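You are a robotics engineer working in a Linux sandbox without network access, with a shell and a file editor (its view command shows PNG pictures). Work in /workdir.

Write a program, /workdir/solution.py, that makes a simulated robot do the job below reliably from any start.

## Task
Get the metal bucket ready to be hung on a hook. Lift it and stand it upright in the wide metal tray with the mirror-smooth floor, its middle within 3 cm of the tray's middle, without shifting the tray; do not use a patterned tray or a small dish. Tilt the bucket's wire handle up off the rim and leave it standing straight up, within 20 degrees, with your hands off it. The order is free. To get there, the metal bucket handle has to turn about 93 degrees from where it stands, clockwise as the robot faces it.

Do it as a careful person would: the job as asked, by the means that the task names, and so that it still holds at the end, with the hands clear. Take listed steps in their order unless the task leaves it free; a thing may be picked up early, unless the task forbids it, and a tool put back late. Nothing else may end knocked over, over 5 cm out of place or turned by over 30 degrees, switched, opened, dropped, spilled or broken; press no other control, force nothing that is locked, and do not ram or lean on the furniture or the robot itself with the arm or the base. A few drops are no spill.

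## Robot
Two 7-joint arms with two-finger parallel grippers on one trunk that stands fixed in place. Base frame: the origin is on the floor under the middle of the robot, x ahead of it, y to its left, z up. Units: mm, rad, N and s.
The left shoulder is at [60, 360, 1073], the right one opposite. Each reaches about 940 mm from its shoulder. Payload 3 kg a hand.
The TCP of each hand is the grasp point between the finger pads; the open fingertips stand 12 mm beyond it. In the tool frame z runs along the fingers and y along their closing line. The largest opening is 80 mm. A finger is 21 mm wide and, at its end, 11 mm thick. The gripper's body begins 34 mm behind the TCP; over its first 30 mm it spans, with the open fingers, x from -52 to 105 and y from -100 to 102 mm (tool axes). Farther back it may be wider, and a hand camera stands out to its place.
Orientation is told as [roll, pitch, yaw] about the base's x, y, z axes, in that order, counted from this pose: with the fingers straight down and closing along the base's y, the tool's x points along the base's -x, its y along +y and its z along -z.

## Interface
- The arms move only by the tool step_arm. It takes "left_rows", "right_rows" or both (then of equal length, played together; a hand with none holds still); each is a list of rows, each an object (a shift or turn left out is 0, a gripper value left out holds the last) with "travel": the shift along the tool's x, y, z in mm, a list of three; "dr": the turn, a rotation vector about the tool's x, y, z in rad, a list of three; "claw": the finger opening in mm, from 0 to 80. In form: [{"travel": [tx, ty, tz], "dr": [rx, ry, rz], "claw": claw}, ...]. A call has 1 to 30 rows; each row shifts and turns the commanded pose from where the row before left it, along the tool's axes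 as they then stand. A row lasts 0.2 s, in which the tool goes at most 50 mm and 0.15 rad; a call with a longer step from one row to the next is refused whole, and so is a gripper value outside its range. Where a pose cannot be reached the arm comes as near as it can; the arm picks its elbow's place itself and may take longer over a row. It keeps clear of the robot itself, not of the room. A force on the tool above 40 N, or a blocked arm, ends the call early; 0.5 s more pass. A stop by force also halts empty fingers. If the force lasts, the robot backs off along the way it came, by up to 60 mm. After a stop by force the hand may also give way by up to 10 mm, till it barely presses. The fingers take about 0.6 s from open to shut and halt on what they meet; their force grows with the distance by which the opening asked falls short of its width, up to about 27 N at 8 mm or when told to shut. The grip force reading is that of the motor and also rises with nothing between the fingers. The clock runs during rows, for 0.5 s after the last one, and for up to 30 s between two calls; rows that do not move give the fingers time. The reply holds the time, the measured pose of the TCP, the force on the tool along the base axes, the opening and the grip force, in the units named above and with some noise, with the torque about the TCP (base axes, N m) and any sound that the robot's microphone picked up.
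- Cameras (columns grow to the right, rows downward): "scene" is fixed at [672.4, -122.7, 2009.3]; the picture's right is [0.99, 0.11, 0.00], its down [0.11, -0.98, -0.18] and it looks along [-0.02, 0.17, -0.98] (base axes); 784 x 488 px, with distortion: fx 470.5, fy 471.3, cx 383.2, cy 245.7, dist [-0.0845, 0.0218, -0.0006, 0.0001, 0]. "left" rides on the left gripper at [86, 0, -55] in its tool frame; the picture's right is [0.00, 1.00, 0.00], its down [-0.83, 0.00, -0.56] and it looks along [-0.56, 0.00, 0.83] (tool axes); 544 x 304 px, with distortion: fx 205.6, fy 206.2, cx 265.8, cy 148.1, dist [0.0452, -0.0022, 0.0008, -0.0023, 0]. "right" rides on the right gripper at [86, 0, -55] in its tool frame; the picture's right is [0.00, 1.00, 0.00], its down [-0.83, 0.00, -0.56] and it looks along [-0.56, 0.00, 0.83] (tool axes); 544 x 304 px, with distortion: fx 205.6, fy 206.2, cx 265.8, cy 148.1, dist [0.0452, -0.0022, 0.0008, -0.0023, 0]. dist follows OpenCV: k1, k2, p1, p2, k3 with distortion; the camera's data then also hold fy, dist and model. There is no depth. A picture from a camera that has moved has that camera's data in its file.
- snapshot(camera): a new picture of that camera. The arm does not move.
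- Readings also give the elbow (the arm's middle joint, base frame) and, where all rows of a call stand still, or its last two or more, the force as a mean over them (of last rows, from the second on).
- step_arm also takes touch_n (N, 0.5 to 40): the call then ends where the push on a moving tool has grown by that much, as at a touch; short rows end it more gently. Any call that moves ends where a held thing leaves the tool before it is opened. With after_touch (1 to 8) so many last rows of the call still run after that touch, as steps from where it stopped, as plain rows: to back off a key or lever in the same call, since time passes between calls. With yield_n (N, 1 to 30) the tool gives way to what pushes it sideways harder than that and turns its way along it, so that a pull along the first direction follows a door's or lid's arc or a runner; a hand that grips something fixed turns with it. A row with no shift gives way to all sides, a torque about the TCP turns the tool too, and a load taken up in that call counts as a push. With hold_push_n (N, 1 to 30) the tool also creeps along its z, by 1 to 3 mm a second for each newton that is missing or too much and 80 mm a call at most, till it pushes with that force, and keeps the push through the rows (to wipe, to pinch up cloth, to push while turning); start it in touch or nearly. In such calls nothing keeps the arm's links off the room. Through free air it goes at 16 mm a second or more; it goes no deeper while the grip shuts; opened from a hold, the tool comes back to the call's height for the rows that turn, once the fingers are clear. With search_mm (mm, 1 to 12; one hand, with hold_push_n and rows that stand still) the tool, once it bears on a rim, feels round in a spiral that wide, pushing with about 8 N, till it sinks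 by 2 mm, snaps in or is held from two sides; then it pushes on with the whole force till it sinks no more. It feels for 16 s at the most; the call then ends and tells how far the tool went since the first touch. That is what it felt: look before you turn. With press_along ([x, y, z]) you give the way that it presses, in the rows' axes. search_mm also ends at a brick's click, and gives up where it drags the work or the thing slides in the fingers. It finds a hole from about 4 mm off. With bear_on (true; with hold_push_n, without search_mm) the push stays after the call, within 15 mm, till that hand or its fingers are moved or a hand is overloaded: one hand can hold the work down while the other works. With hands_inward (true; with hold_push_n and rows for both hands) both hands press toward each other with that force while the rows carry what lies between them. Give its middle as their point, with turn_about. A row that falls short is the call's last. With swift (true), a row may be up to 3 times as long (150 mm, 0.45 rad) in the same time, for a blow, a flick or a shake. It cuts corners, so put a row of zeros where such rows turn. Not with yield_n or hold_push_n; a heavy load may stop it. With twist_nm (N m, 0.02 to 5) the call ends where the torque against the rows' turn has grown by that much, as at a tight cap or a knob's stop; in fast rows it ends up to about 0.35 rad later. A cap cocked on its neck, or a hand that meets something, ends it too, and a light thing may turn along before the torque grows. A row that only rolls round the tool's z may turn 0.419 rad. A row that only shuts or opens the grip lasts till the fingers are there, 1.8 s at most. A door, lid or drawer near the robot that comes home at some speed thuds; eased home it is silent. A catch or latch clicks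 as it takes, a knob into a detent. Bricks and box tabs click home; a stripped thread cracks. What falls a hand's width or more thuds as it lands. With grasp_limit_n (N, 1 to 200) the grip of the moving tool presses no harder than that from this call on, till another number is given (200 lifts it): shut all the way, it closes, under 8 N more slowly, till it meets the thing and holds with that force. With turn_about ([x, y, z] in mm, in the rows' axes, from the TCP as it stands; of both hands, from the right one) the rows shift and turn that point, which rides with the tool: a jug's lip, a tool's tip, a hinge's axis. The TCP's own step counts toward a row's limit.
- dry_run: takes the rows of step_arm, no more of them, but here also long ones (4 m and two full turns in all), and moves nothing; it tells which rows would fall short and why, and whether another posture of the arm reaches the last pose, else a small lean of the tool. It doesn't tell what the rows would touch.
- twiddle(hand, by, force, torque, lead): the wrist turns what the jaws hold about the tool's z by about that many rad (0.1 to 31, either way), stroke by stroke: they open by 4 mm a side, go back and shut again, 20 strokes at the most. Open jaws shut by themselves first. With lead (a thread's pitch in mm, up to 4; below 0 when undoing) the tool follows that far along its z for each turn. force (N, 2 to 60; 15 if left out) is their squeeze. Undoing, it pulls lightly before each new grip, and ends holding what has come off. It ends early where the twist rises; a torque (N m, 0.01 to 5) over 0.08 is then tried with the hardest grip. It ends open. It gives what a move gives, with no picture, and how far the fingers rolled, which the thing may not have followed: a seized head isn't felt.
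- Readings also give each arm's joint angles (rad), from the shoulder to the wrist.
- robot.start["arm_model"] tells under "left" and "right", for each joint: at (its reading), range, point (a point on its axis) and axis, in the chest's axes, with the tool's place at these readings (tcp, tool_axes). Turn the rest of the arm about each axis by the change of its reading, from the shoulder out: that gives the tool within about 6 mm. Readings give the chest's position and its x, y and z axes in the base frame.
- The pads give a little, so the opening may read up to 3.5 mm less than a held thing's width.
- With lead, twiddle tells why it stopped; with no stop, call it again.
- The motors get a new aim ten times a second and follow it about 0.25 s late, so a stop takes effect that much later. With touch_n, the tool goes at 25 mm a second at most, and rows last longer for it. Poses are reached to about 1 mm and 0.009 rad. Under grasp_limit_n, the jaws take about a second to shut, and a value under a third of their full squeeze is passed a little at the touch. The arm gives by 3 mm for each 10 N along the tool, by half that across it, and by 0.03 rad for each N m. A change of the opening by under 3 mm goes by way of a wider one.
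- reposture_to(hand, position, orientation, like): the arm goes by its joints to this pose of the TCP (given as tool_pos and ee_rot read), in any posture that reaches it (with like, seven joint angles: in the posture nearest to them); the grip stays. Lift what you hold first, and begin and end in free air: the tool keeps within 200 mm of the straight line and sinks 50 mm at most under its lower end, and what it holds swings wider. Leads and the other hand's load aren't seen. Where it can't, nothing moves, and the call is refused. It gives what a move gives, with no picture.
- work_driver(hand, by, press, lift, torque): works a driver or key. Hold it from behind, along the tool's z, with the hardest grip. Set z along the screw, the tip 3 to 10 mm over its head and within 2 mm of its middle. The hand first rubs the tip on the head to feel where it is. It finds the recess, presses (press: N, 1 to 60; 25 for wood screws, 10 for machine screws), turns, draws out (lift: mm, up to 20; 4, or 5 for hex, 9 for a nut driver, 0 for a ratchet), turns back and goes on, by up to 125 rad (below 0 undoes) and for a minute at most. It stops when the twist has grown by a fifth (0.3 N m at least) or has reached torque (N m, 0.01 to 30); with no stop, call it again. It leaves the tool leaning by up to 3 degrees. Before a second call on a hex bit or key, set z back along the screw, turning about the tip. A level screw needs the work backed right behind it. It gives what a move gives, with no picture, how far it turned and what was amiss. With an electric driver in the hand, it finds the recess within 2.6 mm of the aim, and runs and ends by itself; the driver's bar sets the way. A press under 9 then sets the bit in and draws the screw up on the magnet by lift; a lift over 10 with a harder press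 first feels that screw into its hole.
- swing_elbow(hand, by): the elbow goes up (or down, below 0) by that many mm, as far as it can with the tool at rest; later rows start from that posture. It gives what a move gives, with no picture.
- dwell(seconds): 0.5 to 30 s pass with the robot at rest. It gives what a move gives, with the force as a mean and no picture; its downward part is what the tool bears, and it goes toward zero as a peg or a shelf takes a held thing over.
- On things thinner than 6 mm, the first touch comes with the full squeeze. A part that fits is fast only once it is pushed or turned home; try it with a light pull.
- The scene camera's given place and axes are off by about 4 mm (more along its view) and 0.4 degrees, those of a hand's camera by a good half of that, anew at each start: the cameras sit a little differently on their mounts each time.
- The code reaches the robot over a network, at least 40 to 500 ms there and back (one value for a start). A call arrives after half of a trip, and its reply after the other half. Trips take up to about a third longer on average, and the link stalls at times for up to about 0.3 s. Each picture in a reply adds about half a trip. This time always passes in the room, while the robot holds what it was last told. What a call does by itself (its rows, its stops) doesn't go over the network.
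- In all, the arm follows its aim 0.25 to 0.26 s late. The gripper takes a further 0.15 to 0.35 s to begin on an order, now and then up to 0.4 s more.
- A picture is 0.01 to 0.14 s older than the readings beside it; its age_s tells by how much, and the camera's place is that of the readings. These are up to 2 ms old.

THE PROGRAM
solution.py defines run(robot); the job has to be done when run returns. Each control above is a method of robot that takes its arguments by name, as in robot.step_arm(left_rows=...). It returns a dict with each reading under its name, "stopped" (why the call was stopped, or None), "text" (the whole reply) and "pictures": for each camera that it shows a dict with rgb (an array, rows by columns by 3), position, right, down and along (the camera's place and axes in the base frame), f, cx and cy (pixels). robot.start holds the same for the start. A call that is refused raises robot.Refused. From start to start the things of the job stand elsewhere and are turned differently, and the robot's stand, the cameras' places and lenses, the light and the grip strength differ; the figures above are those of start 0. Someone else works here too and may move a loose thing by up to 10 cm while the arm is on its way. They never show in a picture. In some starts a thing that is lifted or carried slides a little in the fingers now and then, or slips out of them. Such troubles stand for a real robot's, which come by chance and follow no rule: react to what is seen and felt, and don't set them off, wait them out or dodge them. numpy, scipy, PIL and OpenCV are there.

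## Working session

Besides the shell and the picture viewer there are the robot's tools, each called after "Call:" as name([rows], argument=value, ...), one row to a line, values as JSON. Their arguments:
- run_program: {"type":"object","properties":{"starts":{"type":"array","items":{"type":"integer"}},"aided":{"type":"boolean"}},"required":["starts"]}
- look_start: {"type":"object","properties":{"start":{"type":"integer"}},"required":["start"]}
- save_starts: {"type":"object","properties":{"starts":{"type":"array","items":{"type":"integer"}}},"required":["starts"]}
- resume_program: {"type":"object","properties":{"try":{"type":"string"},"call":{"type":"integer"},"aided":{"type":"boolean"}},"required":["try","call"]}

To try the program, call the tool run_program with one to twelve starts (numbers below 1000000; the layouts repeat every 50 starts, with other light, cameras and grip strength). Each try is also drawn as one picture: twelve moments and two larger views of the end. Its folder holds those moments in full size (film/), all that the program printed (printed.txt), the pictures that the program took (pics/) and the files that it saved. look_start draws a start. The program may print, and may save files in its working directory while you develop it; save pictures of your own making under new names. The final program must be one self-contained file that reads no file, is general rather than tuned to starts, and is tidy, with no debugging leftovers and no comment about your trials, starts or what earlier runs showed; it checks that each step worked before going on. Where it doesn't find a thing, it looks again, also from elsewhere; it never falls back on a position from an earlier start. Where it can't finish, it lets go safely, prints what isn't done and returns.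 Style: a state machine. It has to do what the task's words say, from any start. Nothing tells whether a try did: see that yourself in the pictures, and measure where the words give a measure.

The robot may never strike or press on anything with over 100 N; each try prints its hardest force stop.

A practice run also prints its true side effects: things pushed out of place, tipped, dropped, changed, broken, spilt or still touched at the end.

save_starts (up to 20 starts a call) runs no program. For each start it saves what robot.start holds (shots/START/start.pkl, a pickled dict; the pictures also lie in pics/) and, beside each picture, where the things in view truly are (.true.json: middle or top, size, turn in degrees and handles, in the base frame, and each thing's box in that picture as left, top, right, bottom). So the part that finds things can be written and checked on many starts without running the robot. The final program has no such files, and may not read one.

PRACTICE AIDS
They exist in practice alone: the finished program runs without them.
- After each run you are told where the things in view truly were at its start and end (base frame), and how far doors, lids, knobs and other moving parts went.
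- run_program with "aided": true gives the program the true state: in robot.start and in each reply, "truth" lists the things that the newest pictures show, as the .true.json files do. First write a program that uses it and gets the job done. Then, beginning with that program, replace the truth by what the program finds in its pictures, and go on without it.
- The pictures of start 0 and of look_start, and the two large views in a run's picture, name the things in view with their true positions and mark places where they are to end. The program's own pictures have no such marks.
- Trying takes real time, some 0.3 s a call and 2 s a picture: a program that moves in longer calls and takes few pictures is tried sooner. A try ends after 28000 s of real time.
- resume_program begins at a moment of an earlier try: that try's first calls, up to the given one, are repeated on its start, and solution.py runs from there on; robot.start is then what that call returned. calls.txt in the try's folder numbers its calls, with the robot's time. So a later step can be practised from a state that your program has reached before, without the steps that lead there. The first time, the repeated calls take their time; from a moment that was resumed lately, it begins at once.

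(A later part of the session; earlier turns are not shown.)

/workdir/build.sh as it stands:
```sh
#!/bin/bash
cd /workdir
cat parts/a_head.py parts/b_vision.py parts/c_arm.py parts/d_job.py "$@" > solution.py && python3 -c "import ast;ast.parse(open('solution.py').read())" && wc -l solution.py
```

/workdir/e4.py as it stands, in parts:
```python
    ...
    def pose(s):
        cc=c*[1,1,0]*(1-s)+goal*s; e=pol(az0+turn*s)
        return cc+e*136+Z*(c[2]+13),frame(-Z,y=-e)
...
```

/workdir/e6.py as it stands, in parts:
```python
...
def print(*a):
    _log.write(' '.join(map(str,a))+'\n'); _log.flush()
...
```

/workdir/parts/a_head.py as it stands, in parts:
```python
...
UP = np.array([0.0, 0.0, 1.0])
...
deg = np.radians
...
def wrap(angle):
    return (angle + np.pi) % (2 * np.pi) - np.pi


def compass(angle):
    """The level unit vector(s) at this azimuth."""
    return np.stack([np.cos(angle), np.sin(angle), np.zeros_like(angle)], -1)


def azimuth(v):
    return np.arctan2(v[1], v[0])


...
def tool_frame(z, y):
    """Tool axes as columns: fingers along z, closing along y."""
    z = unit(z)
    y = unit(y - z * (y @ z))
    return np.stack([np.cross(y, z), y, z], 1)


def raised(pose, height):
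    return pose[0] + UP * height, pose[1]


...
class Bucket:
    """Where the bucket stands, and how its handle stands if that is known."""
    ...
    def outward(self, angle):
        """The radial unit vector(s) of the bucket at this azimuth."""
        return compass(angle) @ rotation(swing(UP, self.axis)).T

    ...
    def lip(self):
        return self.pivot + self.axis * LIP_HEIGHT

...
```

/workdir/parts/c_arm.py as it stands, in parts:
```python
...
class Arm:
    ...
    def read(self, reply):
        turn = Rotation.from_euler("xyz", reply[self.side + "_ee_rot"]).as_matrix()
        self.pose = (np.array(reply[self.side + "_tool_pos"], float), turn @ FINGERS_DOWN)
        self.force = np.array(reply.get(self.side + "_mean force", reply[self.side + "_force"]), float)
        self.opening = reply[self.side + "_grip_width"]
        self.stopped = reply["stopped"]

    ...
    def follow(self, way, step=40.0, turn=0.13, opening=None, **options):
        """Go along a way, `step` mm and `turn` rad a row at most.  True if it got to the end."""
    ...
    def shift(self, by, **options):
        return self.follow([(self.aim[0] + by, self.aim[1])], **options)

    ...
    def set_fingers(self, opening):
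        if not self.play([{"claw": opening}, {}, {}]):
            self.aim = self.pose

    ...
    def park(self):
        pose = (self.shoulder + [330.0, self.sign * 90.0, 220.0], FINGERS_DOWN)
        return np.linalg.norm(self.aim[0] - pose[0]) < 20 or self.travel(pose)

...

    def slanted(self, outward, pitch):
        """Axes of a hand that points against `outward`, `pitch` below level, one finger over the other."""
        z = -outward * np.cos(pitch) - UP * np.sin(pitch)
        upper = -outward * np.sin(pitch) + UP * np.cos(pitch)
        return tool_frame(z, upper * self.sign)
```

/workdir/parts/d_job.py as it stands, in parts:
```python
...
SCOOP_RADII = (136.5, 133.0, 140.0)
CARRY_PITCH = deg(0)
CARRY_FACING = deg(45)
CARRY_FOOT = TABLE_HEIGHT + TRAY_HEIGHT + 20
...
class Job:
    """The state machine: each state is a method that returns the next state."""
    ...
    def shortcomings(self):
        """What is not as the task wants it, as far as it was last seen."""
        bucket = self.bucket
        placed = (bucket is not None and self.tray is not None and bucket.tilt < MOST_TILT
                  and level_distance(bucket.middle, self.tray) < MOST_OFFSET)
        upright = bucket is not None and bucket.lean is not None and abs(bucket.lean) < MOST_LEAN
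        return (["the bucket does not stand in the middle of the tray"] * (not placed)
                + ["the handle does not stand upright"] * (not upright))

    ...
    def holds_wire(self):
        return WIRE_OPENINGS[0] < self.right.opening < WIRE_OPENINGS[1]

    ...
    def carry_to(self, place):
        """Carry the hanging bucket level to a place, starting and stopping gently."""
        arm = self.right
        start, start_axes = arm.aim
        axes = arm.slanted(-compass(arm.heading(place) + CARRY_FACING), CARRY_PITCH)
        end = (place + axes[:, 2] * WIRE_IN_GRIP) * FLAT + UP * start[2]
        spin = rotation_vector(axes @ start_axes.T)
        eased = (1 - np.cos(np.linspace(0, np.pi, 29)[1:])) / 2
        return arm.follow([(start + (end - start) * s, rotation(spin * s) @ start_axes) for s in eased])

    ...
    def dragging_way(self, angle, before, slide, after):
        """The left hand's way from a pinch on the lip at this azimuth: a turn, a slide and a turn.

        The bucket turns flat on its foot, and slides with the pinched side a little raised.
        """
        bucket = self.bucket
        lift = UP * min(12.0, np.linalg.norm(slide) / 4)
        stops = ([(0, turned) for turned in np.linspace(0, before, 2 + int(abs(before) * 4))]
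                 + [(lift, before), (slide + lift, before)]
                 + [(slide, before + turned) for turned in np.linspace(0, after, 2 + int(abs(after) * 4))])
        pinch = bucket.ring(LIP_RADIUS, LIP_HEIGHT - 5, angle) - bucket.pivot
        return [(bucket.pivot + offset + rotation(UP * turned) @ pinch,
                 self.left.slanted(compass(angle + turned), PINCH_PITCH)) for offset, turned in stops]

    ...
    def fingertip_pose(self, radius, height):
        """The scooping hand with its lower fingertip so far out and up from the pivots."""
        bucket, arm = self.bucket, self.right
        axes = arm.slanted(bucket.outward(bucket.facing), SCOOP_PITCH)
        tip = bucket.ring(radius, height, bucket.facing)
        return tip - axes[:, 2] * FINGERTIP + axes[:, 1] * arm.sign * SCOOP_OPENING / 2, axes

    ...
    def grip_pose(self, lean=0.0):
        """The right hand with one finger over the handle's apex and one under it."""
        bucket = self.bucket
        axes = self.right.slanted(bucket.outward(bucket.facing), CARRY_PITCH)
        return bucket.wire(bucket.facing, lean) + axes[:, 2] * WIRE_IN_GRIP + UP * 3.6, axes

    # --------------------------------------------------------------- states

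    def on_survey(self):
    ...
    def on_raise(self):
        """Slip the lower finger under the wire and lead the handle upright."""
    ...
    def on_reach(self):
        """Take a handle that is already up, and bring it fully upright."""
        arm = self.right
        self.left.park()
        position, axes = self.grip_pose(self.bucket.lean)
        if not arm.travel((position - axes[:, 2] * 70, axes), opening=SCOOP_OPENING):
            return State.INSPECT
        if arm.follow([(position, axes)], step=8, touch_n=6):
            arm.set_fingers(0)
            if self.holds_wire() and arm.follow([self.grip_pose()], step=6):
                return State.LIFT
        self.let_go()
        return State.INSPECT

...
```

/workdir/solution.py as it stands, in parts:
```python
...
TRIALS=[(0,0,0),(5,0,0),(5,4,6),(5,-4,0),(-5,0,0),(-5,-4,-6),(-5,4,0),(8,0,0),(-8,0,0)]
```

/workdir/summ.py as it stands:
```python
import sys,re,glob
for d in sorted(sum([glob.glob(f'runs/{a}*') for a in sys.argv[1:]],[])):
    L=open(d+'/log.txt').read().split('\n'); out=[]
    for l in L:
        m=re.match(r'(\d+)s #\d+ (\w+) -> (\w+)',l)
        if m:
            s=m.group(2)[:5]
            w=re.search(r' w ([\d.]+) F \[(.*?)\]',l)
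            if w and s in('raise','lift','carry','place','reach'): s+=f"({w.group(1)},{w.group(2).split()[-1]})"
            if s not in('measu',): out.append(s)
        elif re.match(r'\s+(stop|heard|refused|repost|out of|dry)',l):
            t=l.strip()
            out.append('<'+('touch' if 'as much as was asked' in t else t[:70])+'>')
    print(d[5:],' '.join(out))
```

View /workdir/v/f.png

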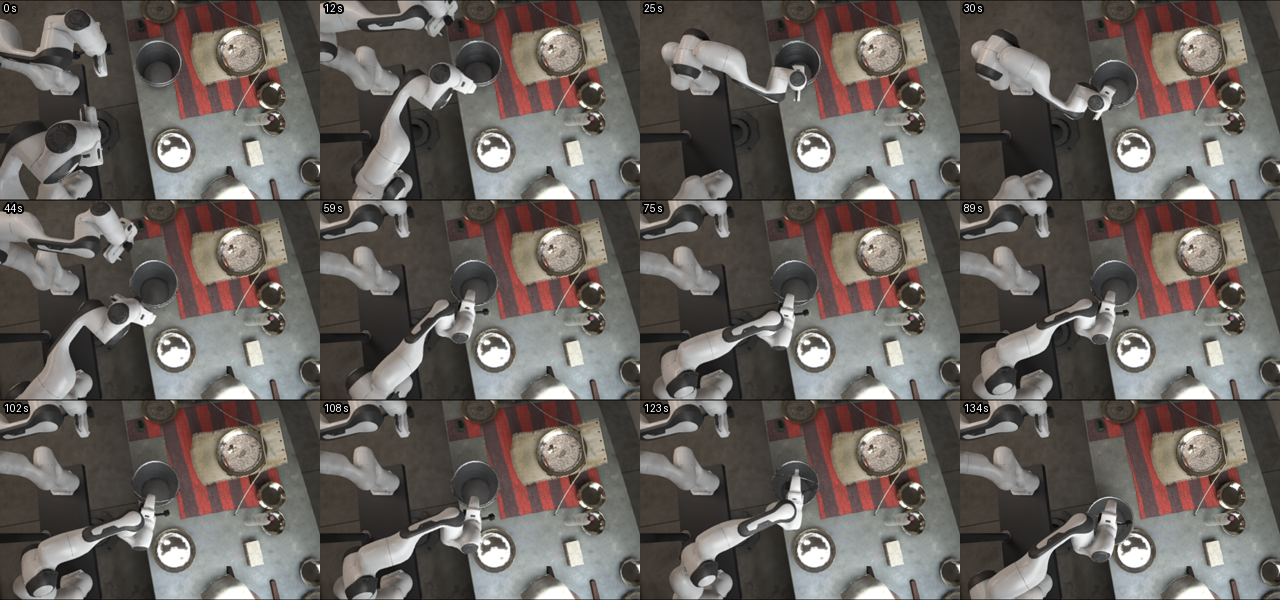

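```bash
cd /workdir && python3 - <<'E'
def sub(path, old, new):
    s=open(path).read(); assert s.count(old)==1, (path, old[:50], s.count(old)); open(path,'w').write(s.replace(old,new))
J='parts/d_job.py'; C='parts/c_arm.py'
sub(C,'''
    def slanted(self, outward, pitch):
        """Axes of a hand that points against `outward`, `pitch` below level, one finger over the other."""
        z = -outward * np.cos(pitch) - UP * np.sin(pitch)
        upper = -outward * np.sin(pitch) + UP * np.cos(pitch)
        return tool_frame(z, upper * self.sign)
''','')
sub('parts/a_head.py','''def raised(pose, height):''','''def slanted(outward, pitch):
    """Axes of a hand that points against `outward`, `pitch` below level, with y toward its upper finger."""
    return tool_frame(-outward * np.cos(pitch) - UP * np.sin(pitch), UP)


def raised(pose, height):''')
s=open(J).read()
for a in ('self.left.slanted','self.right.slanted','arm.slanted'): s=s.replace(a,'slanted')
s=s.replace('axes[:, 1] * arm.sign * ','axes[:, 1] * ').replace('''        bucket, arm = self.bucket, self.right
        axes = slanted''','''        bucket = self.bucket
        axes = slanted''')
open(J,'w').write(s)
E
cat > /tmp/p.py <<'E'

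def run(robot):
    job=Job(robot); arm=job.right; job.tray=np.array([670,-250,780.]); job.left.park()
    job.bucket_is_still_there=lambda a:True
    def truth():
        o=robot.snapshot(camera='right'); t={t['name']:t for t in o['truth']}; H=t['metal bucket handle']; B=t['metal bucket']
        return Bucket(np.array(H['pivot']),UP,wrap(azimuth(H['axis'])-np.pi/2),deg(H['now'])),B['tilt']
    for dr,dz,df in TRIALS:
        T,_=truth(); job.missed_scoops=0
        if T.lean<deg(85): print('handle not down',np.degrees(T.lean)); return
        job.bucket=Bucket(T.pivot+compass(T.facing)*dr+UP*dz,UP,T.facing+deg(df),T.lean)
        st=job.on_raise(); U,tilt=truth(); q=robot.step_arm(right_rows=[{}])['right_joint angles']
        wire=U.wire(U.facing,U.lean); inhand=(wire-arm.pose[0])@arm.pose[1]
        print((dr,dz,df),st.name,'lean %.0f tilt %d'%(np.degrees(U.lean),tilt),'moved',(U.pivot-T.pivot).round(),'w',arm.opening,'F',arm.force,'wire',inhand.round(),'q',np.round(q,1))
        if st.name=='LIFT':
            U.pivot[2]=T.pivot[2]; job.bucket=U; ax=slanted(U.outward(U.facing),deg(10))
            arm.set_fingers(24)
            ok=arm.follow([(U.wire(U.facing,deg(l))+ax[:,2]*12-UP*9,ax) for l in (10,25,40,55)],step=10)
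            if not ok: print('laydown',arm.stopped)
            arm.set_fingers(50); arm.shift(-ax[:,2]*60,step=15)
        arm.follow([job.fingertip_pose(220,110)],step=25,opening=62)
E
(cat parts/a_head.py parts/b_vision.py parts/c_arm.py parts/d_job.py /tmp/p.py; echo "TRIALS=[(0,0,0),(5,4,6),(5,-4,0),(-5,0,0),(-5,-4,-6),(-5,4,0),(8,0,0),(-8,0,0)]") > solution.py
```

```text
(no output)
```

Call:
resume_program(try="016_start33", call=31, aided=true)

```text
start 33: the program ran to its end; ended at 80 s after 18 calls; force stops 1, the hardest at 50 N; side effects: bucket/bail is still touched; picture: runs/021_start33/film.png
truly, at the start (base frame, mm): metal bucket middle [710.0, 303.0, 880.0], turned -1.0 degrees; plain metal tray middle [720.0, -250.0, 765.0], turned -90.0 degrees; metal bucket handle middle [708.0, 210.0, 985.0], turned to 93.0 degrees (shut 93.0, open -93.0)
truly, at the end (base frame, mm): metal bucket middle [596.0, 2.0, 880.0], turned -21.0 degrees; plain metal tray middle [720.0, -250.0, 765.0], turned -90.0 degrees; metal bucket handle middle [583.0, -31.0, 1076.0], turned to 22.2 degrees (shut 93.0, open -93.0)
truly, parts that move: metal bucket handle turns from 93 (shut) to -93 (open) degrees: 93 at the start, 1.3 to 93 on the way, 22.2 at the end
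(0, 0, 0) LIFT lean 2 tilt 0 moved [1. 0. 0.] w 5.0 F [-0.04  0.06 -0.36] wire [  2.   1. -16.] q [ 0.5  0.6  0.3  1.5  2.2  0.6 -0.9]
laydown stopped in row 15 (right hand): the force on the tool passed its limit at 50 N (the readings are from after the stop); the commanded pose is now the measured one
handle not down 22.2
```

```bash
cd /workdir && python3 - <<'E'
def sub(path, old, new):
    s=open(path).read(); assert s.count(old)==1, (path, old[:50], s.count(old)); open(path,'w').write(s.replace(old,new))
J='parts/d_job.py'
sub(J,'''        """The right hand with one finger over the handle's apex and one under it."""
        bucket = self.bucket
        axes = slanted(bucket.outward(bucket.facing), CARRY_PITCH)
''','''        """The right hand with one finger over the handle's apex and one under it.

        At an upright handle the hand is level; at a leaning one it slants to clear the lip.
        """
        bucket = self.bucket
        axes = slanted(bucket.outward(bucket.facing), abs(lean))
''')
sub(J,'CARRY_PITCH = deg(0)\n','')
sub(J,'CARRY_FACING), CARRY_PITCH)','CARRY_FACING), 0.0)')
sub(J,'''            if self.holds_wire() and arm.follow([self.grip_pose()], step=6):
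''','''            arc = [self.grip_pose(lean) for lean in np.linspace(self.bucket.lean, 0, 5)]
            if self.holds_wire() and arm.follow(arc, step=6):
''')
sub('/tmp/p.py',"ax=slanted(U.outward(U.facing),deg(10))","ax=slanted(U.outward(U.facing),deg(45))")
sub('/tmp/p.py',"+ax[:,2]*12-UP*9,ax)","+ax[:,2]*12,ax)")
E
(cat parts/a_head.py parts/b_vision.py parts/c_arm.py parts/d_job.py /tmp/p.py; echo "TRIALS=[(5,4,6),(5,-4,0),(-5,0,0),(-5,-4,-6),(-5,4,0),(8,0,0),(-8,0,0),(8,4,0)]") > solution.py
```

```text
(no output)
```

Call:
resume_program(try="016_start33", call=31, aided=true)

```text
start 33: the program ran to its end; ended at 290 s after 122 calls; force stops 0; side effects: none; picture: runs/022_start33/film.png
truly, at the start (base frame, mm): metal bucket middle [710.0, 303.0, 880.0], turned -1.0 degrees; plain metal tray middle [720.0, -250.0, 765.0], turned -90.0 degrees; metal bucket handle middle [708.0, 210.0, 985.0], turned to 93.0 degrees (shut 93.0, open -93.0)
truly, at the end (base frame, mm): metal bucket middle [763.0, 161.0, 883.0], turned -23.0 degrees; plain metal tray middle [720.0, -250.0, 765.0], turned -90.0 degrees; metal bucket handle middle [724.0, 76.0, 987.0], turned to 93.0 degrees (shut 93.0, open -93.0)
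truly, parts that move: metal bucket handle turns from 93 (shut) to -93 (open) degrees: 93 at the start, -4.4 to 93 on the way, 93 at the end
(5, 4, 6) LIFT lean 1 tilt 3 moved [ 6. -4.  5.] w 5.1 F [-0.05 -0.2  -2.94] wire [ -3.   1. -11.] q [ 0.5  0.5  0.2  1.5  2.1  0.7 -0.8]
(5, -4, 0) LIFT lean 5 tilt 0 moved [0. 0. 0.] w 5.0 F [ 0.42 -0.33 -0.01] wire [  4.   1. -18.] q [ 0.4  0.6  0.3  1.5  2.1  0.6 -0.8]
(-5, 0, 0) LIFT lean 0 tilt 1 moved [6. 3. 2.] w 5.0 F [-0.19 -0.13 -1.73] wire [ -2.   1. -13.] q [ 0.3  0.6  0.5  1.4  2.1  0.6 -0.9]
(-5, -4, -6) LIFT lean 2 tilt 0 moved [0. 5. 0.] w 5.2 F [0.39 0.01 0.  ] wire [  3.   1. -19.] q [ 0.2  0.8  0.8  1.3  2.2  0.3 -1.1]
(-5, 4, 0) LIFT lean -0 tilt 2 moved [9. 6. 7.] w 4.7 F [-0.04 -0.24 -3.24] wire [-3.  1. -9.] q [ 0.1  0.8  0.9  1.3  1.9  0.3 -1. ]
(8, 0, 0) LIFT lean 2 tilt 2 moved [ 4. -5.  4.] w 4.7 F [-0.16 -0.11 -3.68] wire [ -3.   1. -14.] q [ 0.   0.9  1.1  1.3  1.7  0.2 -1. ]
(-8, 0, 0) LIFT lean -1 tilt 4 moved [11.  5.  5.] w 4.9 F [-0.32 -0.22 -3.81] wire [ -5.   1. -12.] q [ 0.   1.   1.2  1.2  1.5  0.2 -0.8]
(8, 4, 0) LIFT lean 0 tilt 5 moved [10. -5.  9.] w 4.6 F [-0.06 -0.05 -3.33] wire [-7.  1. -8.] q [-0.   1.   1.2  1.2  1.4  0.2 -0.8]
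```

```bash
cd /workdir && ./build.sh parts/z_dev.py && cat > res.py <<'E'
"""one line per aided run: final truth"""
import sys,re,glob,numpy as np
for d in sorted(sum([glob.glob(f'runs/{a}*') for a in sys.argv[1:]],[])):
    L=open(d+'/log.txt').read().split('\n'); out=[]
    for i,l in enumerate(L):
        if re.search(r' (lift|carry) -> ',l) and 'true' in L[i+1]:
            out.append(l.split()[2]+' tilt '+re.search(r'tilt (\d+)',L[i+1]).group(1)+' q'+re.search(r' q (\[.*\])',l).group(1).replace('  ',' '))
    print(d[5:],' | '.join(out))
E
```

```text
983 solution.py
```

Call:
run_program(starts=[30,32,33,17,35,38,39,22,0,2,4,5], aided=true)

```text
start 30: the program ran to its end; ended at 119 s after 73 calls; force stops 0; side effects: none; picture: runs/023_start30/film.png
truly, at the start (base frame, mm): metal bucket middle [831.0, 267.0, 884.0], turned -86.0 degrees; plain metal tray middle [653.0, -239.0, 765.0], turned 178.0 degrees; metal bucket handle middle [738.0, 260.0, 988.0], turned to 93.0 degrees (shut 93.0, open -93.0)
truly, at the end (base frame, mm): metal bucket middle [653.0, -240.0, 885.0], turned -24.0 degrees; plain metal tray middle [653.0, -239.0, 765.0], turned 178.0 degrees; metal bucket handle middle [652.0, -241.0, 1088.0], turned to 0.7 degrees (shut 93.0, open -93.0)
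truly, parts that move: metal bucket handle turns from 93 (shut) to -93 (open) degrees: 93 at the start, 0 to 93 on the way, 0.7 at the end

start 32: the program ran to its end; ended at 125 s after 77 calls; force stops 0; side effects: none; picture: runs/023_start32/film.png
truly, at the start (base frame, mm): metal bucket middle [679.0, 270.0, 880.0], turned -121.0 degrees; plain metal tray middle [720.0, -250.0, 765.0], turned -90.0 degrees; metal bucket handle middle [600.0, 318.0, 985.0], turned to 93.0 degrees (shut 93.0, open -93.0)
truly, at the end (base frame, mm): metal bucket middle [709.0, -246.0, 885.0], turned -32.0 degrees; plain metal tray middle [719.0, -250.0, 765.0], turned -90.0 degrees; metal bucket handle middle [709.0, -245.0, 1088.0], turned to -0.1 degrees (shut 93.0, open -93.0)
truly, parts that move: metal bucket handle turns from 93 (shut) to -93 (open) degrees: 93 at the start, -0.1 to 93 on the way, -0.1 at the end; green case lid turns from 0 (shut) to 115 (open) degrees: -0 at the start, -0 to -0 on the way, -0 at the end

start 33: the program ran to its end; ended at 121 s after 78 calls; force stops 0; side effects: none; picture: runs/023_start33/film.png
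truly, at the start (base frame, mm): metal bucket middle [710.0, 303.0, 880.0], turned -1.0 degrees; plain metal tray middle [720.0, -250.0, 765.0], turned -90.0 degrees; metal bucket handle middle [708.0, 210.0, 985.0], turned to 93.0 degrees (shut 93.0, open -93.0)
truly, at the end (base frame, mm): metal bucket middle [708.0, -244.0, 885.0], turned -35.0 degrees; plain metal tray middle [718.0, -249.0, 765.0], turned -90.0 degrees; metal bucket handle middle [708.0, -243.0, 1088.0], turned to -0.7 degrees (shut 93.0, open -93.0)
truly, parts that move: metal bucket handle turns from 93 (shut) to -93 (open) degrees: 93 at the start, -0.7 to 93 on the way, -0.7 at the end

start 17: the program ran to its end; ended at 131 s after 78 calls; force stops 0; side effects: none; picture: runs/023_start17/film.png
truly, at the start (base frame, mm): metal bucket middle [763.0, 163.0, 883.0], turned -34.0 degrees; plain metal tray middle [720.0, -300.0, 765.0], turned -90.0 degrees; metal bucket handle middle [708.0, 87.0, 986.0], turned to 93.0 degrees (shut 93.0, open -93.0)
truly, at the end (base frame, mm): metal bucket middle [715.0, -296.0, 885.0], turned -32.0 degrees; plain metal tray middle [719.0, -300.0, 765.0], turned -90.0 degrees; metal bucket handle middle [715.0, -296.0, 1088.0], turned to -0.1 degrees (shut 93.0, open -93.0)
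truly, parts that move: metal bucket handle turns from 93 (shut) to -93 (open) degrees: 93 at the start, -0.4 to 93 on the way, -0.1 at the end

start 35: the program ran to its end; ended at 134 s after 77 calls; force stops 0; side effects: none; picture: runs/023_start35/film.png
truly, at the start (base frame, mm): metal bucket middle [682.0, 279.0, 880.0], turned 93.0 degrees; plain metal tray middle [799.0, -279.0, 765.0], turned 178.0 degrees; metal bucket handle middle [775.0, 283.0, 985.0], turned to 93.0 degrees (shut 93.0, open -93.0)
truly, at the end (base frame, mm): metal bucket middle [805.0, -287.0, 885.0], turned -38.0 degrees; plain metal tray middle [799.0, -279.0, 765.0], turned 178.0 degrees; metal bucket handle middle [805.0, -287.0, 1088.0], turned to 0.1 degrees (shut 93.0, open -93.0)
truly, parts that move: metal bucket handle turns from 93 (shut) to -93 (open) degrees: 93 at the start, -0.3 to 93 on the way, 0.1 at the end; green case lid turns from 0 (shut) to 115 (open) degrees: -0 at the start, -0 to -0 on the way, -0 at the end

start 38: the program ran to its end; ended at 166 s after 96 calls; force stops 0; side effects: none; picture: runs/023_start38/film.png
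truly, at the start (base frame, mm): metal bucket middle [749.0, 263.0, 883.0], turned 133.0 degrees; plain metal tray middle [670.0, -200.0, 765.0], turned -90.0 degrees; metal bucket handle middle [813.0, 327.0, 991.0], turned to 93.0 degrees (shut 93.0, open -93.0)
truly, at the end (base frame, mm): metal bucket middle [664.0, -198.0, 885.0], turned -30.0 degrees; plain metal tray middle [670.0, -200.0, 765.0], turned -90.0 degrees; metal bucket handle middle [664.0, -198.0, 1088.0], turned to 0.4 degrees (shut 93.0, open -93.0)
truly, parts that move: metal bucket handle turns from 93 (shut) to -93 (open) degrees: 93 at the start, 0 to 93 on the way, 0.4 at the end

start 39: the program ran to its end; ended at 127 s after 78 calls; force stops 0; side effects: none; picture: runs/023_start39/film.png
truly, at the start (base frame, mm): metal bucket middle [758.0, 43.0, 884.0], turned -72.0 degrees; plain metal tray middle [670.0, -300.0, 765.0], turned -90.0 degrees; metal bucket handle middle [666.0, 15.0, 986.0], turned to 93.0 degrees (shut 93.0, open -93.0)
truly, at the end (base frame, mm): metal bucket middle [682.0, -306.0, 885.0], turned -38.0 degrees; plain metal tray middle [673.0, -302.0, 765.0], turned -90.0 degrees; metal bucket handle middle [682.0, -306.0, 1088.0], turned to -0.3 degrees (shut 93.0, open -93.0)
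truly, parts that move: metal bucket handle turns from 93 (shut) to -93 (open) degrees: 93 at the start, -0.5 to 93 on the way, -0.3 at the end

start 22: the program ran to its end; ended at 124 s after 73 calls; force stops 0; side effects: none; picture: runs/023_start22/film.png
truly, at the start (base frame, mm): metal bucket middle [626.0, 190.0, 880.0], turned 159.0 degrees; plain metal tray middle [623.0, -280.0, 765.0], turned 5.0 degrees; metal bucket handle middle [659.0, 276.0, 985.0], turned to 93.0 degrees (shut 93.0, open -93.0)
truly, at the end (base frame, mm): metal bucket middle [617.0, -283.0, 885.0], turned -36.0 degrees; plain metal tray middle [623.0, -280.0, 765.0], turned 5.0 degrees; metal bucket handle middle [616.0, -285.0, 1088.0], turned to 1.2 degrees (shut 93.0, open -93.0)
truly, parts that move: metal bucket handle turns from 93 (shut) to -93 (open) degrees: 93 at the start, -0.3 to 93 on the way, 1.2 at the end; green case lid turns from 0 (shut) to 115 (open) degrees: -0 at the start, -0 to -0 on the way, -0 at the end

start 0: the program ran to its end; ended at 127 s after 75 calls; force stops 0; side effects: none; picture: runs/023_start0/film.png
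truly, at the start (base frame, mm): metal bucket middle [767.0, 167.0, 883.0], turned -152.0 degrees; plain metal tray middle [720.0, -200.0, 765.0], turned -90.0 degrees; metal bucket handle middle [720.0, 249.0, 987.0], turned to 93.0 degrees (shut 93.0, open -93.0)
truly, at the end (base frame, mm): metal bucket middle [718.0, -203.0, 885.0], turned -30.0 degrees; plain metal tray middle [720.0, -200.0, 765.0], turned -90.0 degrees; metal bucket handle middle [718.0, -203.0, 1088.0], turned to -0.0 degrees (shut 93.0, open -93.0)
truly, parts that move: metal bucket handle turns from 93 (shut) to -93 (open) degrees: 93 at the start, -0.1 to 93 on the way, -0 at the end

start 2: the program ran to its end; ended at 130 s after 76 calls; force stops 0; side effects: none; picture: runs/023_start2/film.png
truly, at the start (base frame, mm): metal bucket middle [740.0, 327.0, 882.0], turned 146.0 degrees; plain metal tray middle [720.0, -250.0, 765.0], turned -90.0 degrees; metal bucket handle middle [789.0, 404.0, 988.0], turned to 93.0 degrees (shut 93.0, open -93.0)
truly, at the end (base frame, mm): metal bucket middle [716.0, -248.0, 885.0], turned -30.0 degrees; plain metal tray middle [720.0, -250.0, 765.0], turned -90.0 degrees; metal bucket handle middle [716.0, -248.0, 1088.0], turned to 0.1 degrees (shut 93.0, open -93.0)
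truly, parts that move: metal bucket handle turns from 93 (shut) to -93 (open) degrees: 93 at the start, 0.1 to 93 on the way, 0.1 at the end

start 4: the program ran to its end; ended at 125 s after 77 calls; force stops 0; side effects: none; picture: runs/023_start4/film.png
truly, at the start (base frame, mm): metal bucket middle [711.0, 116.0, 880.0], turned 72.0 degrees; plain metal tray middle [741.0, -300.0, 765.0], turned 89.0 degrees; metal bucket handle middle [799.0, 88.0, 985.0], turned to 93.0 degrees (shut 93.0, open -93.0)
truly, at the end (base frame, mm): metal bucket middle [732.0, -294.0, 885.0], turned -41.0 degrees; plain metal tray middle [740.0, -300.0, 765.0], turned 89.0 degrees; metal bucket handle middle [731.0, -295.0, 1088.0], turned to 0.6 degrees (shut 93.0, open -93.0)
truly, parts that move: metal bucket handle turns from 93 (shut) to -93 (open) degrees: 93 at the start, -0.1 to 93 on the way, 0.6 at the end

start 5: the program ran to its end; ended at 144 s after 75 calls; force stops 0; side effects: none; picture: runs/023_start5/film.png
truly, at the start (base frame, mm): metal bucket middle [756.0, 163.0, 884.0], turned 179.0 degrees; plain metal tray middle [662.0, -281.0, 765.0], turned 92.0 degrees; metal bucket handle middle [753.0, 255.0, 989.0], turned to 93.0 degrees (shut 93.0, open -93.0)
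truly, at the end (base frame, mm): metal bucket middle [663.0, -282.0, 885.0], turned -36.0 degrees; plain metal tray middle [662.0, -281.0, 765.0], turned 92.0 degrees; metal bucket handle middle [663.0, -283.0, 1088.0], turned to 0.3 degrees (shut 93.0, open -93.0)
truly, parts that move: metal bucket handle turns from 93 (shut) to -93 (open) degrees: 93 at the start, -0.3 to 93 on the way, 0.3 at the end; green case lid turns from 0 (shut) to 115 (open) degrees: -0 at the start, -0 to -0 on the way, -0 at the end
```

```bash
cd /workdir && python3 summ.py 023 | cut -c1-500; python3 res.py 023; for s in 32 33 39 35 4; do echo "== $s"; grep -B7 -A3 "place -> RELEASE" runs/023_start$s/log.txt | grep -v "stop@" | sed -e 's/pivot.*tray/tray/' -e 's/ q \[.*//' | cut -c1-150 | tail -11; done
```

```text
023_start0 surve inspe turn inspe raise(5.4,-2.) lift(5.4,-10.4) carry(5.4,-9.8) <touch> place(4.9,-7.8) relea inspe finis
023_start17 surve inspe turn inspe raise(5.2,-2.4) lift(5.2,-9.) carry(5.1,-9.1) <touch> place(4.5,-8.1) relea inspe finis
023_start2 surve inspe turn inspe raise(5.2,-1.2) lift(5.3,-11.2) carry(5.3,-9.1) <touch> place(5.3,-8.2) relea inspe finis
023_start22 surve inspe turn inspe raise(5.3,-4.9) lift(5.3,-10.4) carry(5.3,-10.) <touch> place(5.3,-8.9) relea inspe finis
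023_start30 surve inspe turn inspe raise(5.1,-5.1) lift(5.1,-10.2) carry(5.1,-10.2) <touch> place(5.1,-9.) relea inspe finis
023_start32 surve inspe turn inspe raise(5.2,-1.7) lift(5.2,-10.2) carry(4.8,-10.3) <touch> place(4.8,-6.7) relea inspe finis
023_start33 surve inspe turn inspe raise(4.6,-1.1) lift(4.6,-10.) carry(4.6,-10.7) <touch> place(4.6,-8.3) relea inspe finis
023_start35 surve inspe turn inspe raise(4.7,-3.5) lift(4.7,-9.2) carry(4.7,-9.8) <touch> place(4.7,-4.3) relea inspe finis
023_start38 surve inspe <stop@18 stopped in row 10 (left hand): the held thing left the tool; t> turn inspe turn inspe raise(5.1,-4.2) lift(5.0,-9.8) carry(5.0,-10.4) <touch> place(4.7,-7.6) relea inspe finis
023_start39 surve inspe turn inspe raise(4.6,-3.8) lift(4.4,-9.4) carry(4.4,-9.6) <touch> place(4.4,-3.8) relea inspe finis
023_start4 surve inspe turn inspe raise(5.5,-3.8) lift(4.8,-10.5) carry(4.7,-10.8) <touch> place(4.7,-7.5) relea inspe finis
023_start5 surve inspe turn inspe raise(5.1,-5.5) lift(5.1,-10.3) carry(5.0,-9.3) <touch> place(5.1,-9.6) relea inspe finis
023_start0 lift tilt 1 q[ 0.3 0.5 0.4 1.4 2.3 0.4 -1. ] | carry tilt 0 q[-0.1 0.2 0.2 2.  1.9 1. -0.7]
023_start17 lift tilt 1 q[ 0.2 0.5 0.4 1.4 2.  0.6 -0.7] | carry tilt 3 q[-0.3 0.1 0.2 2.  1.9 1.1 -0.7]
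023_start2 lift tilt 3 q[ 0.5 0.5 0.1 1.4 2.1 0.6 -0.7] | carry tilt 3 q[ 0.1 0.1 -0.1 2.  1.9 1.1 -0.6]
023_start22 lift tilt 1 q[ 0.5 0.4 0.3 1.6 2.  0.7 -0.7] | carry tilt 1 q[ 0. -0.2 -0.1 2.4 1.9 1.1 -0.7]
023_start30 lift tilt 1 q[ 0.4 0.5 0.2 1.5 2.  0.6 -0.7] | carry tilt 1 q[ 0. -0.1 -0.  2.2 1.9 1.1 -0.7]
023_start32 lift tilt 2 q[ 0.4 0.5 0.4 1.4 2.  0.6 -0.7] | carry tilt 5 q[-0.1 0.1 0.1 2.  1.9 1.1 -0.7]
023_start33 lift tilt 3 q[ 0.4 0.5 0.2 1.4 1.8 0.9 -0.5] | carry tilt 6 q[ 0.  0.1 -0.  2.  1.9 1.1 -0.7]
023_start35 lift tilt 3 q[ 0.4 0.6 0.4 1.4 1.7 0.8 -0.5] | carry tilt 5 q[-0.1 0.3 0.1 1.7 1.9 1. -0.6]
023_start38 lift tilt 2 q[ 0.6 0.5 0.1 1.4 2.1 0.7 -0.7] | carry tilt 2 q[ 0.2 0. -0.2 2.1 1.9 1.1 -0.7]
023_start39 lift tilt 6 q[ 0.1 0.5 0.5 1.5 2.  0.6 -0.8] | carry tilt 6 q[-0.3 -0.  0.2 2.2 1.9 1.1 -0.7]
023_start4 lift tilt 4 q[ 0.2 0.6 0.5 1.3 1.6 0.8 -0.5] | carry tilt 5 q[-0.4 0.2 0.3 1.9 1.9 1. -0.7]
023_start5 lift tilt 1 q[ 0.5 0.5 0.1 1.5 2.2 0.5 -0.8] | carry tilt 2 q[ 0.1 -0. -0.2 2.2 1.9 1.1 -0.7]
== 32
84s #46 carry -> PLACE tray [ 725.  -253.3] w 4.8 F [  0.4   0.8 -10.3] tcp [ 730.6 -243.  1187.8]
        true [728.0, -259.0, 1043.0] tilt 5 facing -122.2 now 0.1 [720.0, -250.0, 765.0]
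      fit r145 [ 715.9 -244.8  779.6] moved [-9.1  8.5 -0.4] tilt 0.0 q 0.43
      fit r145 [ 715.5 -245.1  779.6] moved [-0.5 -0.8 -0.4] tilt 0.0 q 0.44
      fit r136 [ 724.8 -255.  1063.4] moved [ 0.4 -3.1  2.9] tilt 4.9 q 0.66
      fit r104 [ 742.8 -264.5  806.2] moved [-0.7  2.2  0.3] tilt 4.9 q 0.30
96s #54 place -> RELEASE tray [ 720.5 -249.1] w 4.8 F [ 1.4  0.3 -6.7] tcp [ 718.1 -234.5 1147.8]
        true [716.0, -250.0, 1003.0] tilt 5 facing -122.2 now -0.1 [720.0, -250.0, 765.0]
108s #64 release -> MEASURE_TRAY tray [ 720.5 -249.1]
        true [709.0, -246.0, 995.0] tilt 0 facing -121.9 now -0.1 [719.0, -250.0, 765.0]
== 33
78s #45 carry -> PLACE tray [ 716.5 -250.3] w 4.6 F [ -0.6   0.2 -10.7] tcp [ 722.7 -242.5 1187.6]
        true [720.0, -261.0, 1043.0] tilt 6 facing -125.1 now 0.2 [720.0, -250.0, 765.0]
      fit r145 [ 719.1 -251.8  779.2] moved [ 2.6 -1.5 -0.8] tilt 0.0 q 0.42
      fit r145 [ 718.9 -251.6  779.2] moved [-0.6 -1.3 -0.8] tilt 0.0 q 0.42
      fit r136 [ 714.5 -257.4 1062.4] moved [-1.5 -6.5  2.4] tilt 4.9 q 0.57
      fit r104 [ 737.2 -273.6  805.4] moved [ 3.3 -6.1  0.6] tilt 4.9 q 0.28
90s #53 place -> RELEASE tray [ 717.8 -251.1] w 4.6 F [ 0.2 -1.1 -8.3] tcp [ 713.5 -225.  1148.7]
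        true [710.0, -244.0, 1004.0] tilt 6 facing -124.8 now -0.1 [720.0, -250.0, 765.0]
104s #65 release -> MEASURE_TRAY tray [ 717.8 -251.1]
        true [708.0, -244.0, 995.0] tilt 0 facing -124.8 now -0.7 [718.0, -249.0, 765.0]
== 39
79s #45 carry -> PLACE tray [ 669.3 -298.5] w 4.4 F [ 1.2  0.4 -9.6] tcp [ 676.6 -289.6 1186.1]
        true [664.0, -292.0, 1042.0] tilt 6 facing -128.0 now 0.1 [670.0, -300.0, 765.0]
      fit r145 [ 664.3 -300.7  779.7] moved [-5.1 -2.1 -0.3] tilt 0.0 q 0.37
      fit r145 [ 664.1 -301.1  779.6] moved [ 0.8  0.4 -0.4] tilt 0.0 q 0.37
      fit r136 [ 664.6 -298.2 1058.9] moved [-5.3 -0.3 -0.1] tilt 6.7 q 0.62
      fit r104 [ 638.4 -279.6  802.7] moved [-1.6  1.4  0.6] tilt 6.6 q 0.28
91s #53 place -> RELEASE tray [ 666.8 -299.6] w 4.4 F [-0.2 -0.7 -3.8] tcp [ 692.3 -298.9 1149.2]
        true [679.0, -302.0, 1005.0] tilt 6 facing -128.5 now -0.1 [670.0, -300.0, 765.0]
107s #65 release -> MEASURE_TRAY tray [ 666.8 -299.6]
        true [682.0, -306.0, 995.0] tilt 0 facing -128.1 now -0.3 [673.0, -302.0, 765.0]
== 35
87s #46 carry -> PLACE tray [ 797.7 -282.2] w 4.7 F [ 0.2 -0.5 -9.8] tcp [ 806.  -274.7 1189.6]
        true [789.0, -285.0, 1045.0] tilt 5 facing -127.7 now -0.3 [799.0, -279.0, 765.0]
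      fit r145 [ 799.6 -279.1  779.9] moved [ 2.   3.1 -0.1] tilt 0.0 q 0.43
      fit r145 [ 799.5 -278.7  780. ] moved [-1.2  0.5  0. ] tilt 0.0 q 0.43
      fit r136 [ 799.4 -291.8 1064.3] moved [ 0.2 -8.5  2.7] tilt 4.7 q 0.63
      fit r104 [ 776.3 -273.8  806.6] moved [-5.1  6.3 -0.1] tilt 4.7 q 0.30
99s #54 place -> RELEASE tray [ 798.7 -280.7] w 4.7 F [-1.8  1.2 -4.3] tcp [ 817.6 -273.6 1147.4]
        true [801.0, -284.0, 1003.0] tilt 5 facing -127.7 now -0.3 [799.0, -279.0, 765.0]
114s #64 release -> MEASURE_TRAY tray [ 798.7 -280.7]
        true [805.0, -287.0, 995.0] tilt 0 facing -128.1 now 0.1 [799.0, -279.0, 765.0]
== 4
82s #46 carry -> PLACE tray [ 743.6 -305.7] w 4.7 F [  0.5  -0.3 -10.8] tcp [ 752.5 -298.6 1187.2]
        true [748.0, -315.0, 1043.0] tilt 5 facing -131.3 now 0.0 [741.0, -300.0, 765.0]
      fit r145 [ 739.2 -301.2  779.6] moved [-4.4  4.5 -0.4] tilt 0.0 q 0.44
      fit r145 [ 738.7 -301.3  779.5] moved [ 1.1 -1.5 -0.5] tilt 0.0 q 0.44
      fit r136 [ 746.9 -315.2 1063.9] moved [ 1.6 -8.5  4.4] tilt 4.8 q 0.61
      fit r104 [ 764.6 -328.6  806.7] moved [2.2 1.4 0.5] tilt 4.8 q 0.30
94s #54 place -> RELEASE tray [ 741.4 -303.4] w 4.7 F [ 0.4 -0.8 -7.5] tcp [ 736.8 -280.  1147.5]
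        true [732.0, -296.0, 1003.0] tilt 5 facing -131.7 now -0.1 [741.0, -300.0, 765.0]
107s #64 release -> MEASURE_TRAY tray [ 741.4 -303.4]
        true [732.0, -294.0, 995.0] tilt 0 facing -130.5 now 0.6 [740.0, -300.0, 765.0]
```

```bash
cd /workdir && grep -v "fit r" runs/023_start38/log.txt | cut -c1-190 | sed -n 5,20p; grep -h drag runs/023*/log.txt | cut -c1-130
```

```text
12s #10 inspect -> TURN pivot [746.5 263.1 996. ] tilt 1.3 facing 47.5 lean 93.0 tray [ 672.8 -202.3]
        true [745.0, 263.0, 993.0] tilt 2 facing 43.4 now 93.0 [670.0, -200.0, 765.0]
   stop@18 stopped in row 10 (left hand): the held thing left the tool; the commanded pose is now the measured 
   drag False w 0.0 F [0.3 0.3 0.5] from [ 649.7  166.6 1007.2] to [ 703.5  314.8 1007.2] TILT 2
33s #21 turn -> MEASURE_TRAY pivot [745.6 264.  995.8] tilt 1.3 facing 47.5 lean 93.0 tray [ 672.8 -202.3]
        true [720.0, 246.0, 993.0] tilt 2 facing 45.4 now 93.0 [670.0, -200.0, 765.0]
37s #25 measure_tray -> INSPECT pivot [745.6 264.  995.8] tilt 1.3 facing 47.5 lean 93.0 tray [ 675.2 -202.6]
        true [720.0, 246.0, 993.0] tilt 2 facing 45.4 now 93.0 [670.0, -200.0, 765.0]
44s #31 inspect -> TURN pivot [720.8 247.  994.5] tilt 0.8 facing 49.7 lean 93.0 tray [ 675.2 -202.6]
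        true [720.0, 246.0, 993.0] tilt 2 facing 45.4 now 93.0 [670.0, -200.0, 765.0]
   drag True w 8.4 F [ 1.2  0.3 -2.3] from [ 624.1  150.4 1006.2] to [ 701.8  317.4 1006.2] TILT 0
77s #43 turn -> MEASURE_TRAY pivot [660.8 187.  994.5] tilt 0.8 facing 49.7 lean 93.0 tray [ 675.2 -202.6]
        true [660.0, 189.0, 990.0] tilt 0 facing -106.8 now 93.0 [670.0, -200.0, 765.0]
81s #47 measure_tray -> INSPECT pivot [660.8 187.  994.5] tilt 0.8 facing 49.7 lean 93.0 tray [ 674.8 -202.8]
        true [660.0, 189.0, 990.0] tilt 0 facing -106.8 now 93.0 [670.0, -200.0, 765.0]
91s #53 inspect -> RAISE pivot [660.4 189.7 991.8] tilt 0.7 facing -107.6 lean 93.0 tray [ 674.8 -202.8]
   drag True w 4.7 F [-5.4 -0.2 13.1] from [ 682.1  276.  1004.5] to [ 644.8    8.1 1004.5] TILT 2
   drag True w 8.5 F [ 1.7 -1.  -2.2] from [ 643.6   91.  1005.2] to [ 628.5   22.2 1005.2] TILT 0
   drag True w 8.7 F [-0.8  0.   0.5] from [ 711.3  193.2 1005.7] to [ 702.   282.9 1005.7] TILT 0
   drag True w 8.2 F [-0.4  0.6  0.1] from [ 576.3   64.1 1005.1] to [ 652.6  325.4 1005.1] TILT 0
   drag True w 5.6 F [-2.   1.4  1.1] from [ 690.9  261.4 1010.4] to [ 636.5   18.  1010.4] TILT 0
   drag True w 9.5 F [ 2.  -0.1 -5.1] from [ 545.5  294.6 1004.1] to [ 637.3   65.7 1004.1] TILT 0
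   drag True w 9.9 F [-1.7 -1.3 -2.7] from [ 678.8  170.4 1002.6] to [ 623.1   49.1 1002.6] TILT 0
   drag True w 8.2 F [-0.2  0.7 -2.1] from [ 626.2  151.  1006.4] to [ 535.7  281.4 1006.4] TILT 0
   drag False w 0.0 F [0.3 0.3 0.5] from [ 649.7  166.6 1007.2] to [ 703.5  314.8 1007.2] TILT 2
   drag True w 8.4 F [ 1.2  0.3 -2.3] from [ 624.1  150.4 1006.2] to [ 701.8  317.4 1006.2] TILT 0
   drag True w 8.6 F [0.3 0.8 0.1] from [ 646.6  130.6 1005.6] to [ 615.    34.7 1005.6] TILT 2
   drag True w 9.3 F [-0.4  0.8  0.4] from [ 578.1  138.7 1004.9] to [ 740.5  248.4 1004.9] TILT 0
   drag True w 7.2 F [-0.6 -1.9  5.7] from [ 702.1  288.3 1008.7] to [ 663.7   10.4 1008.7] TILT 1
```

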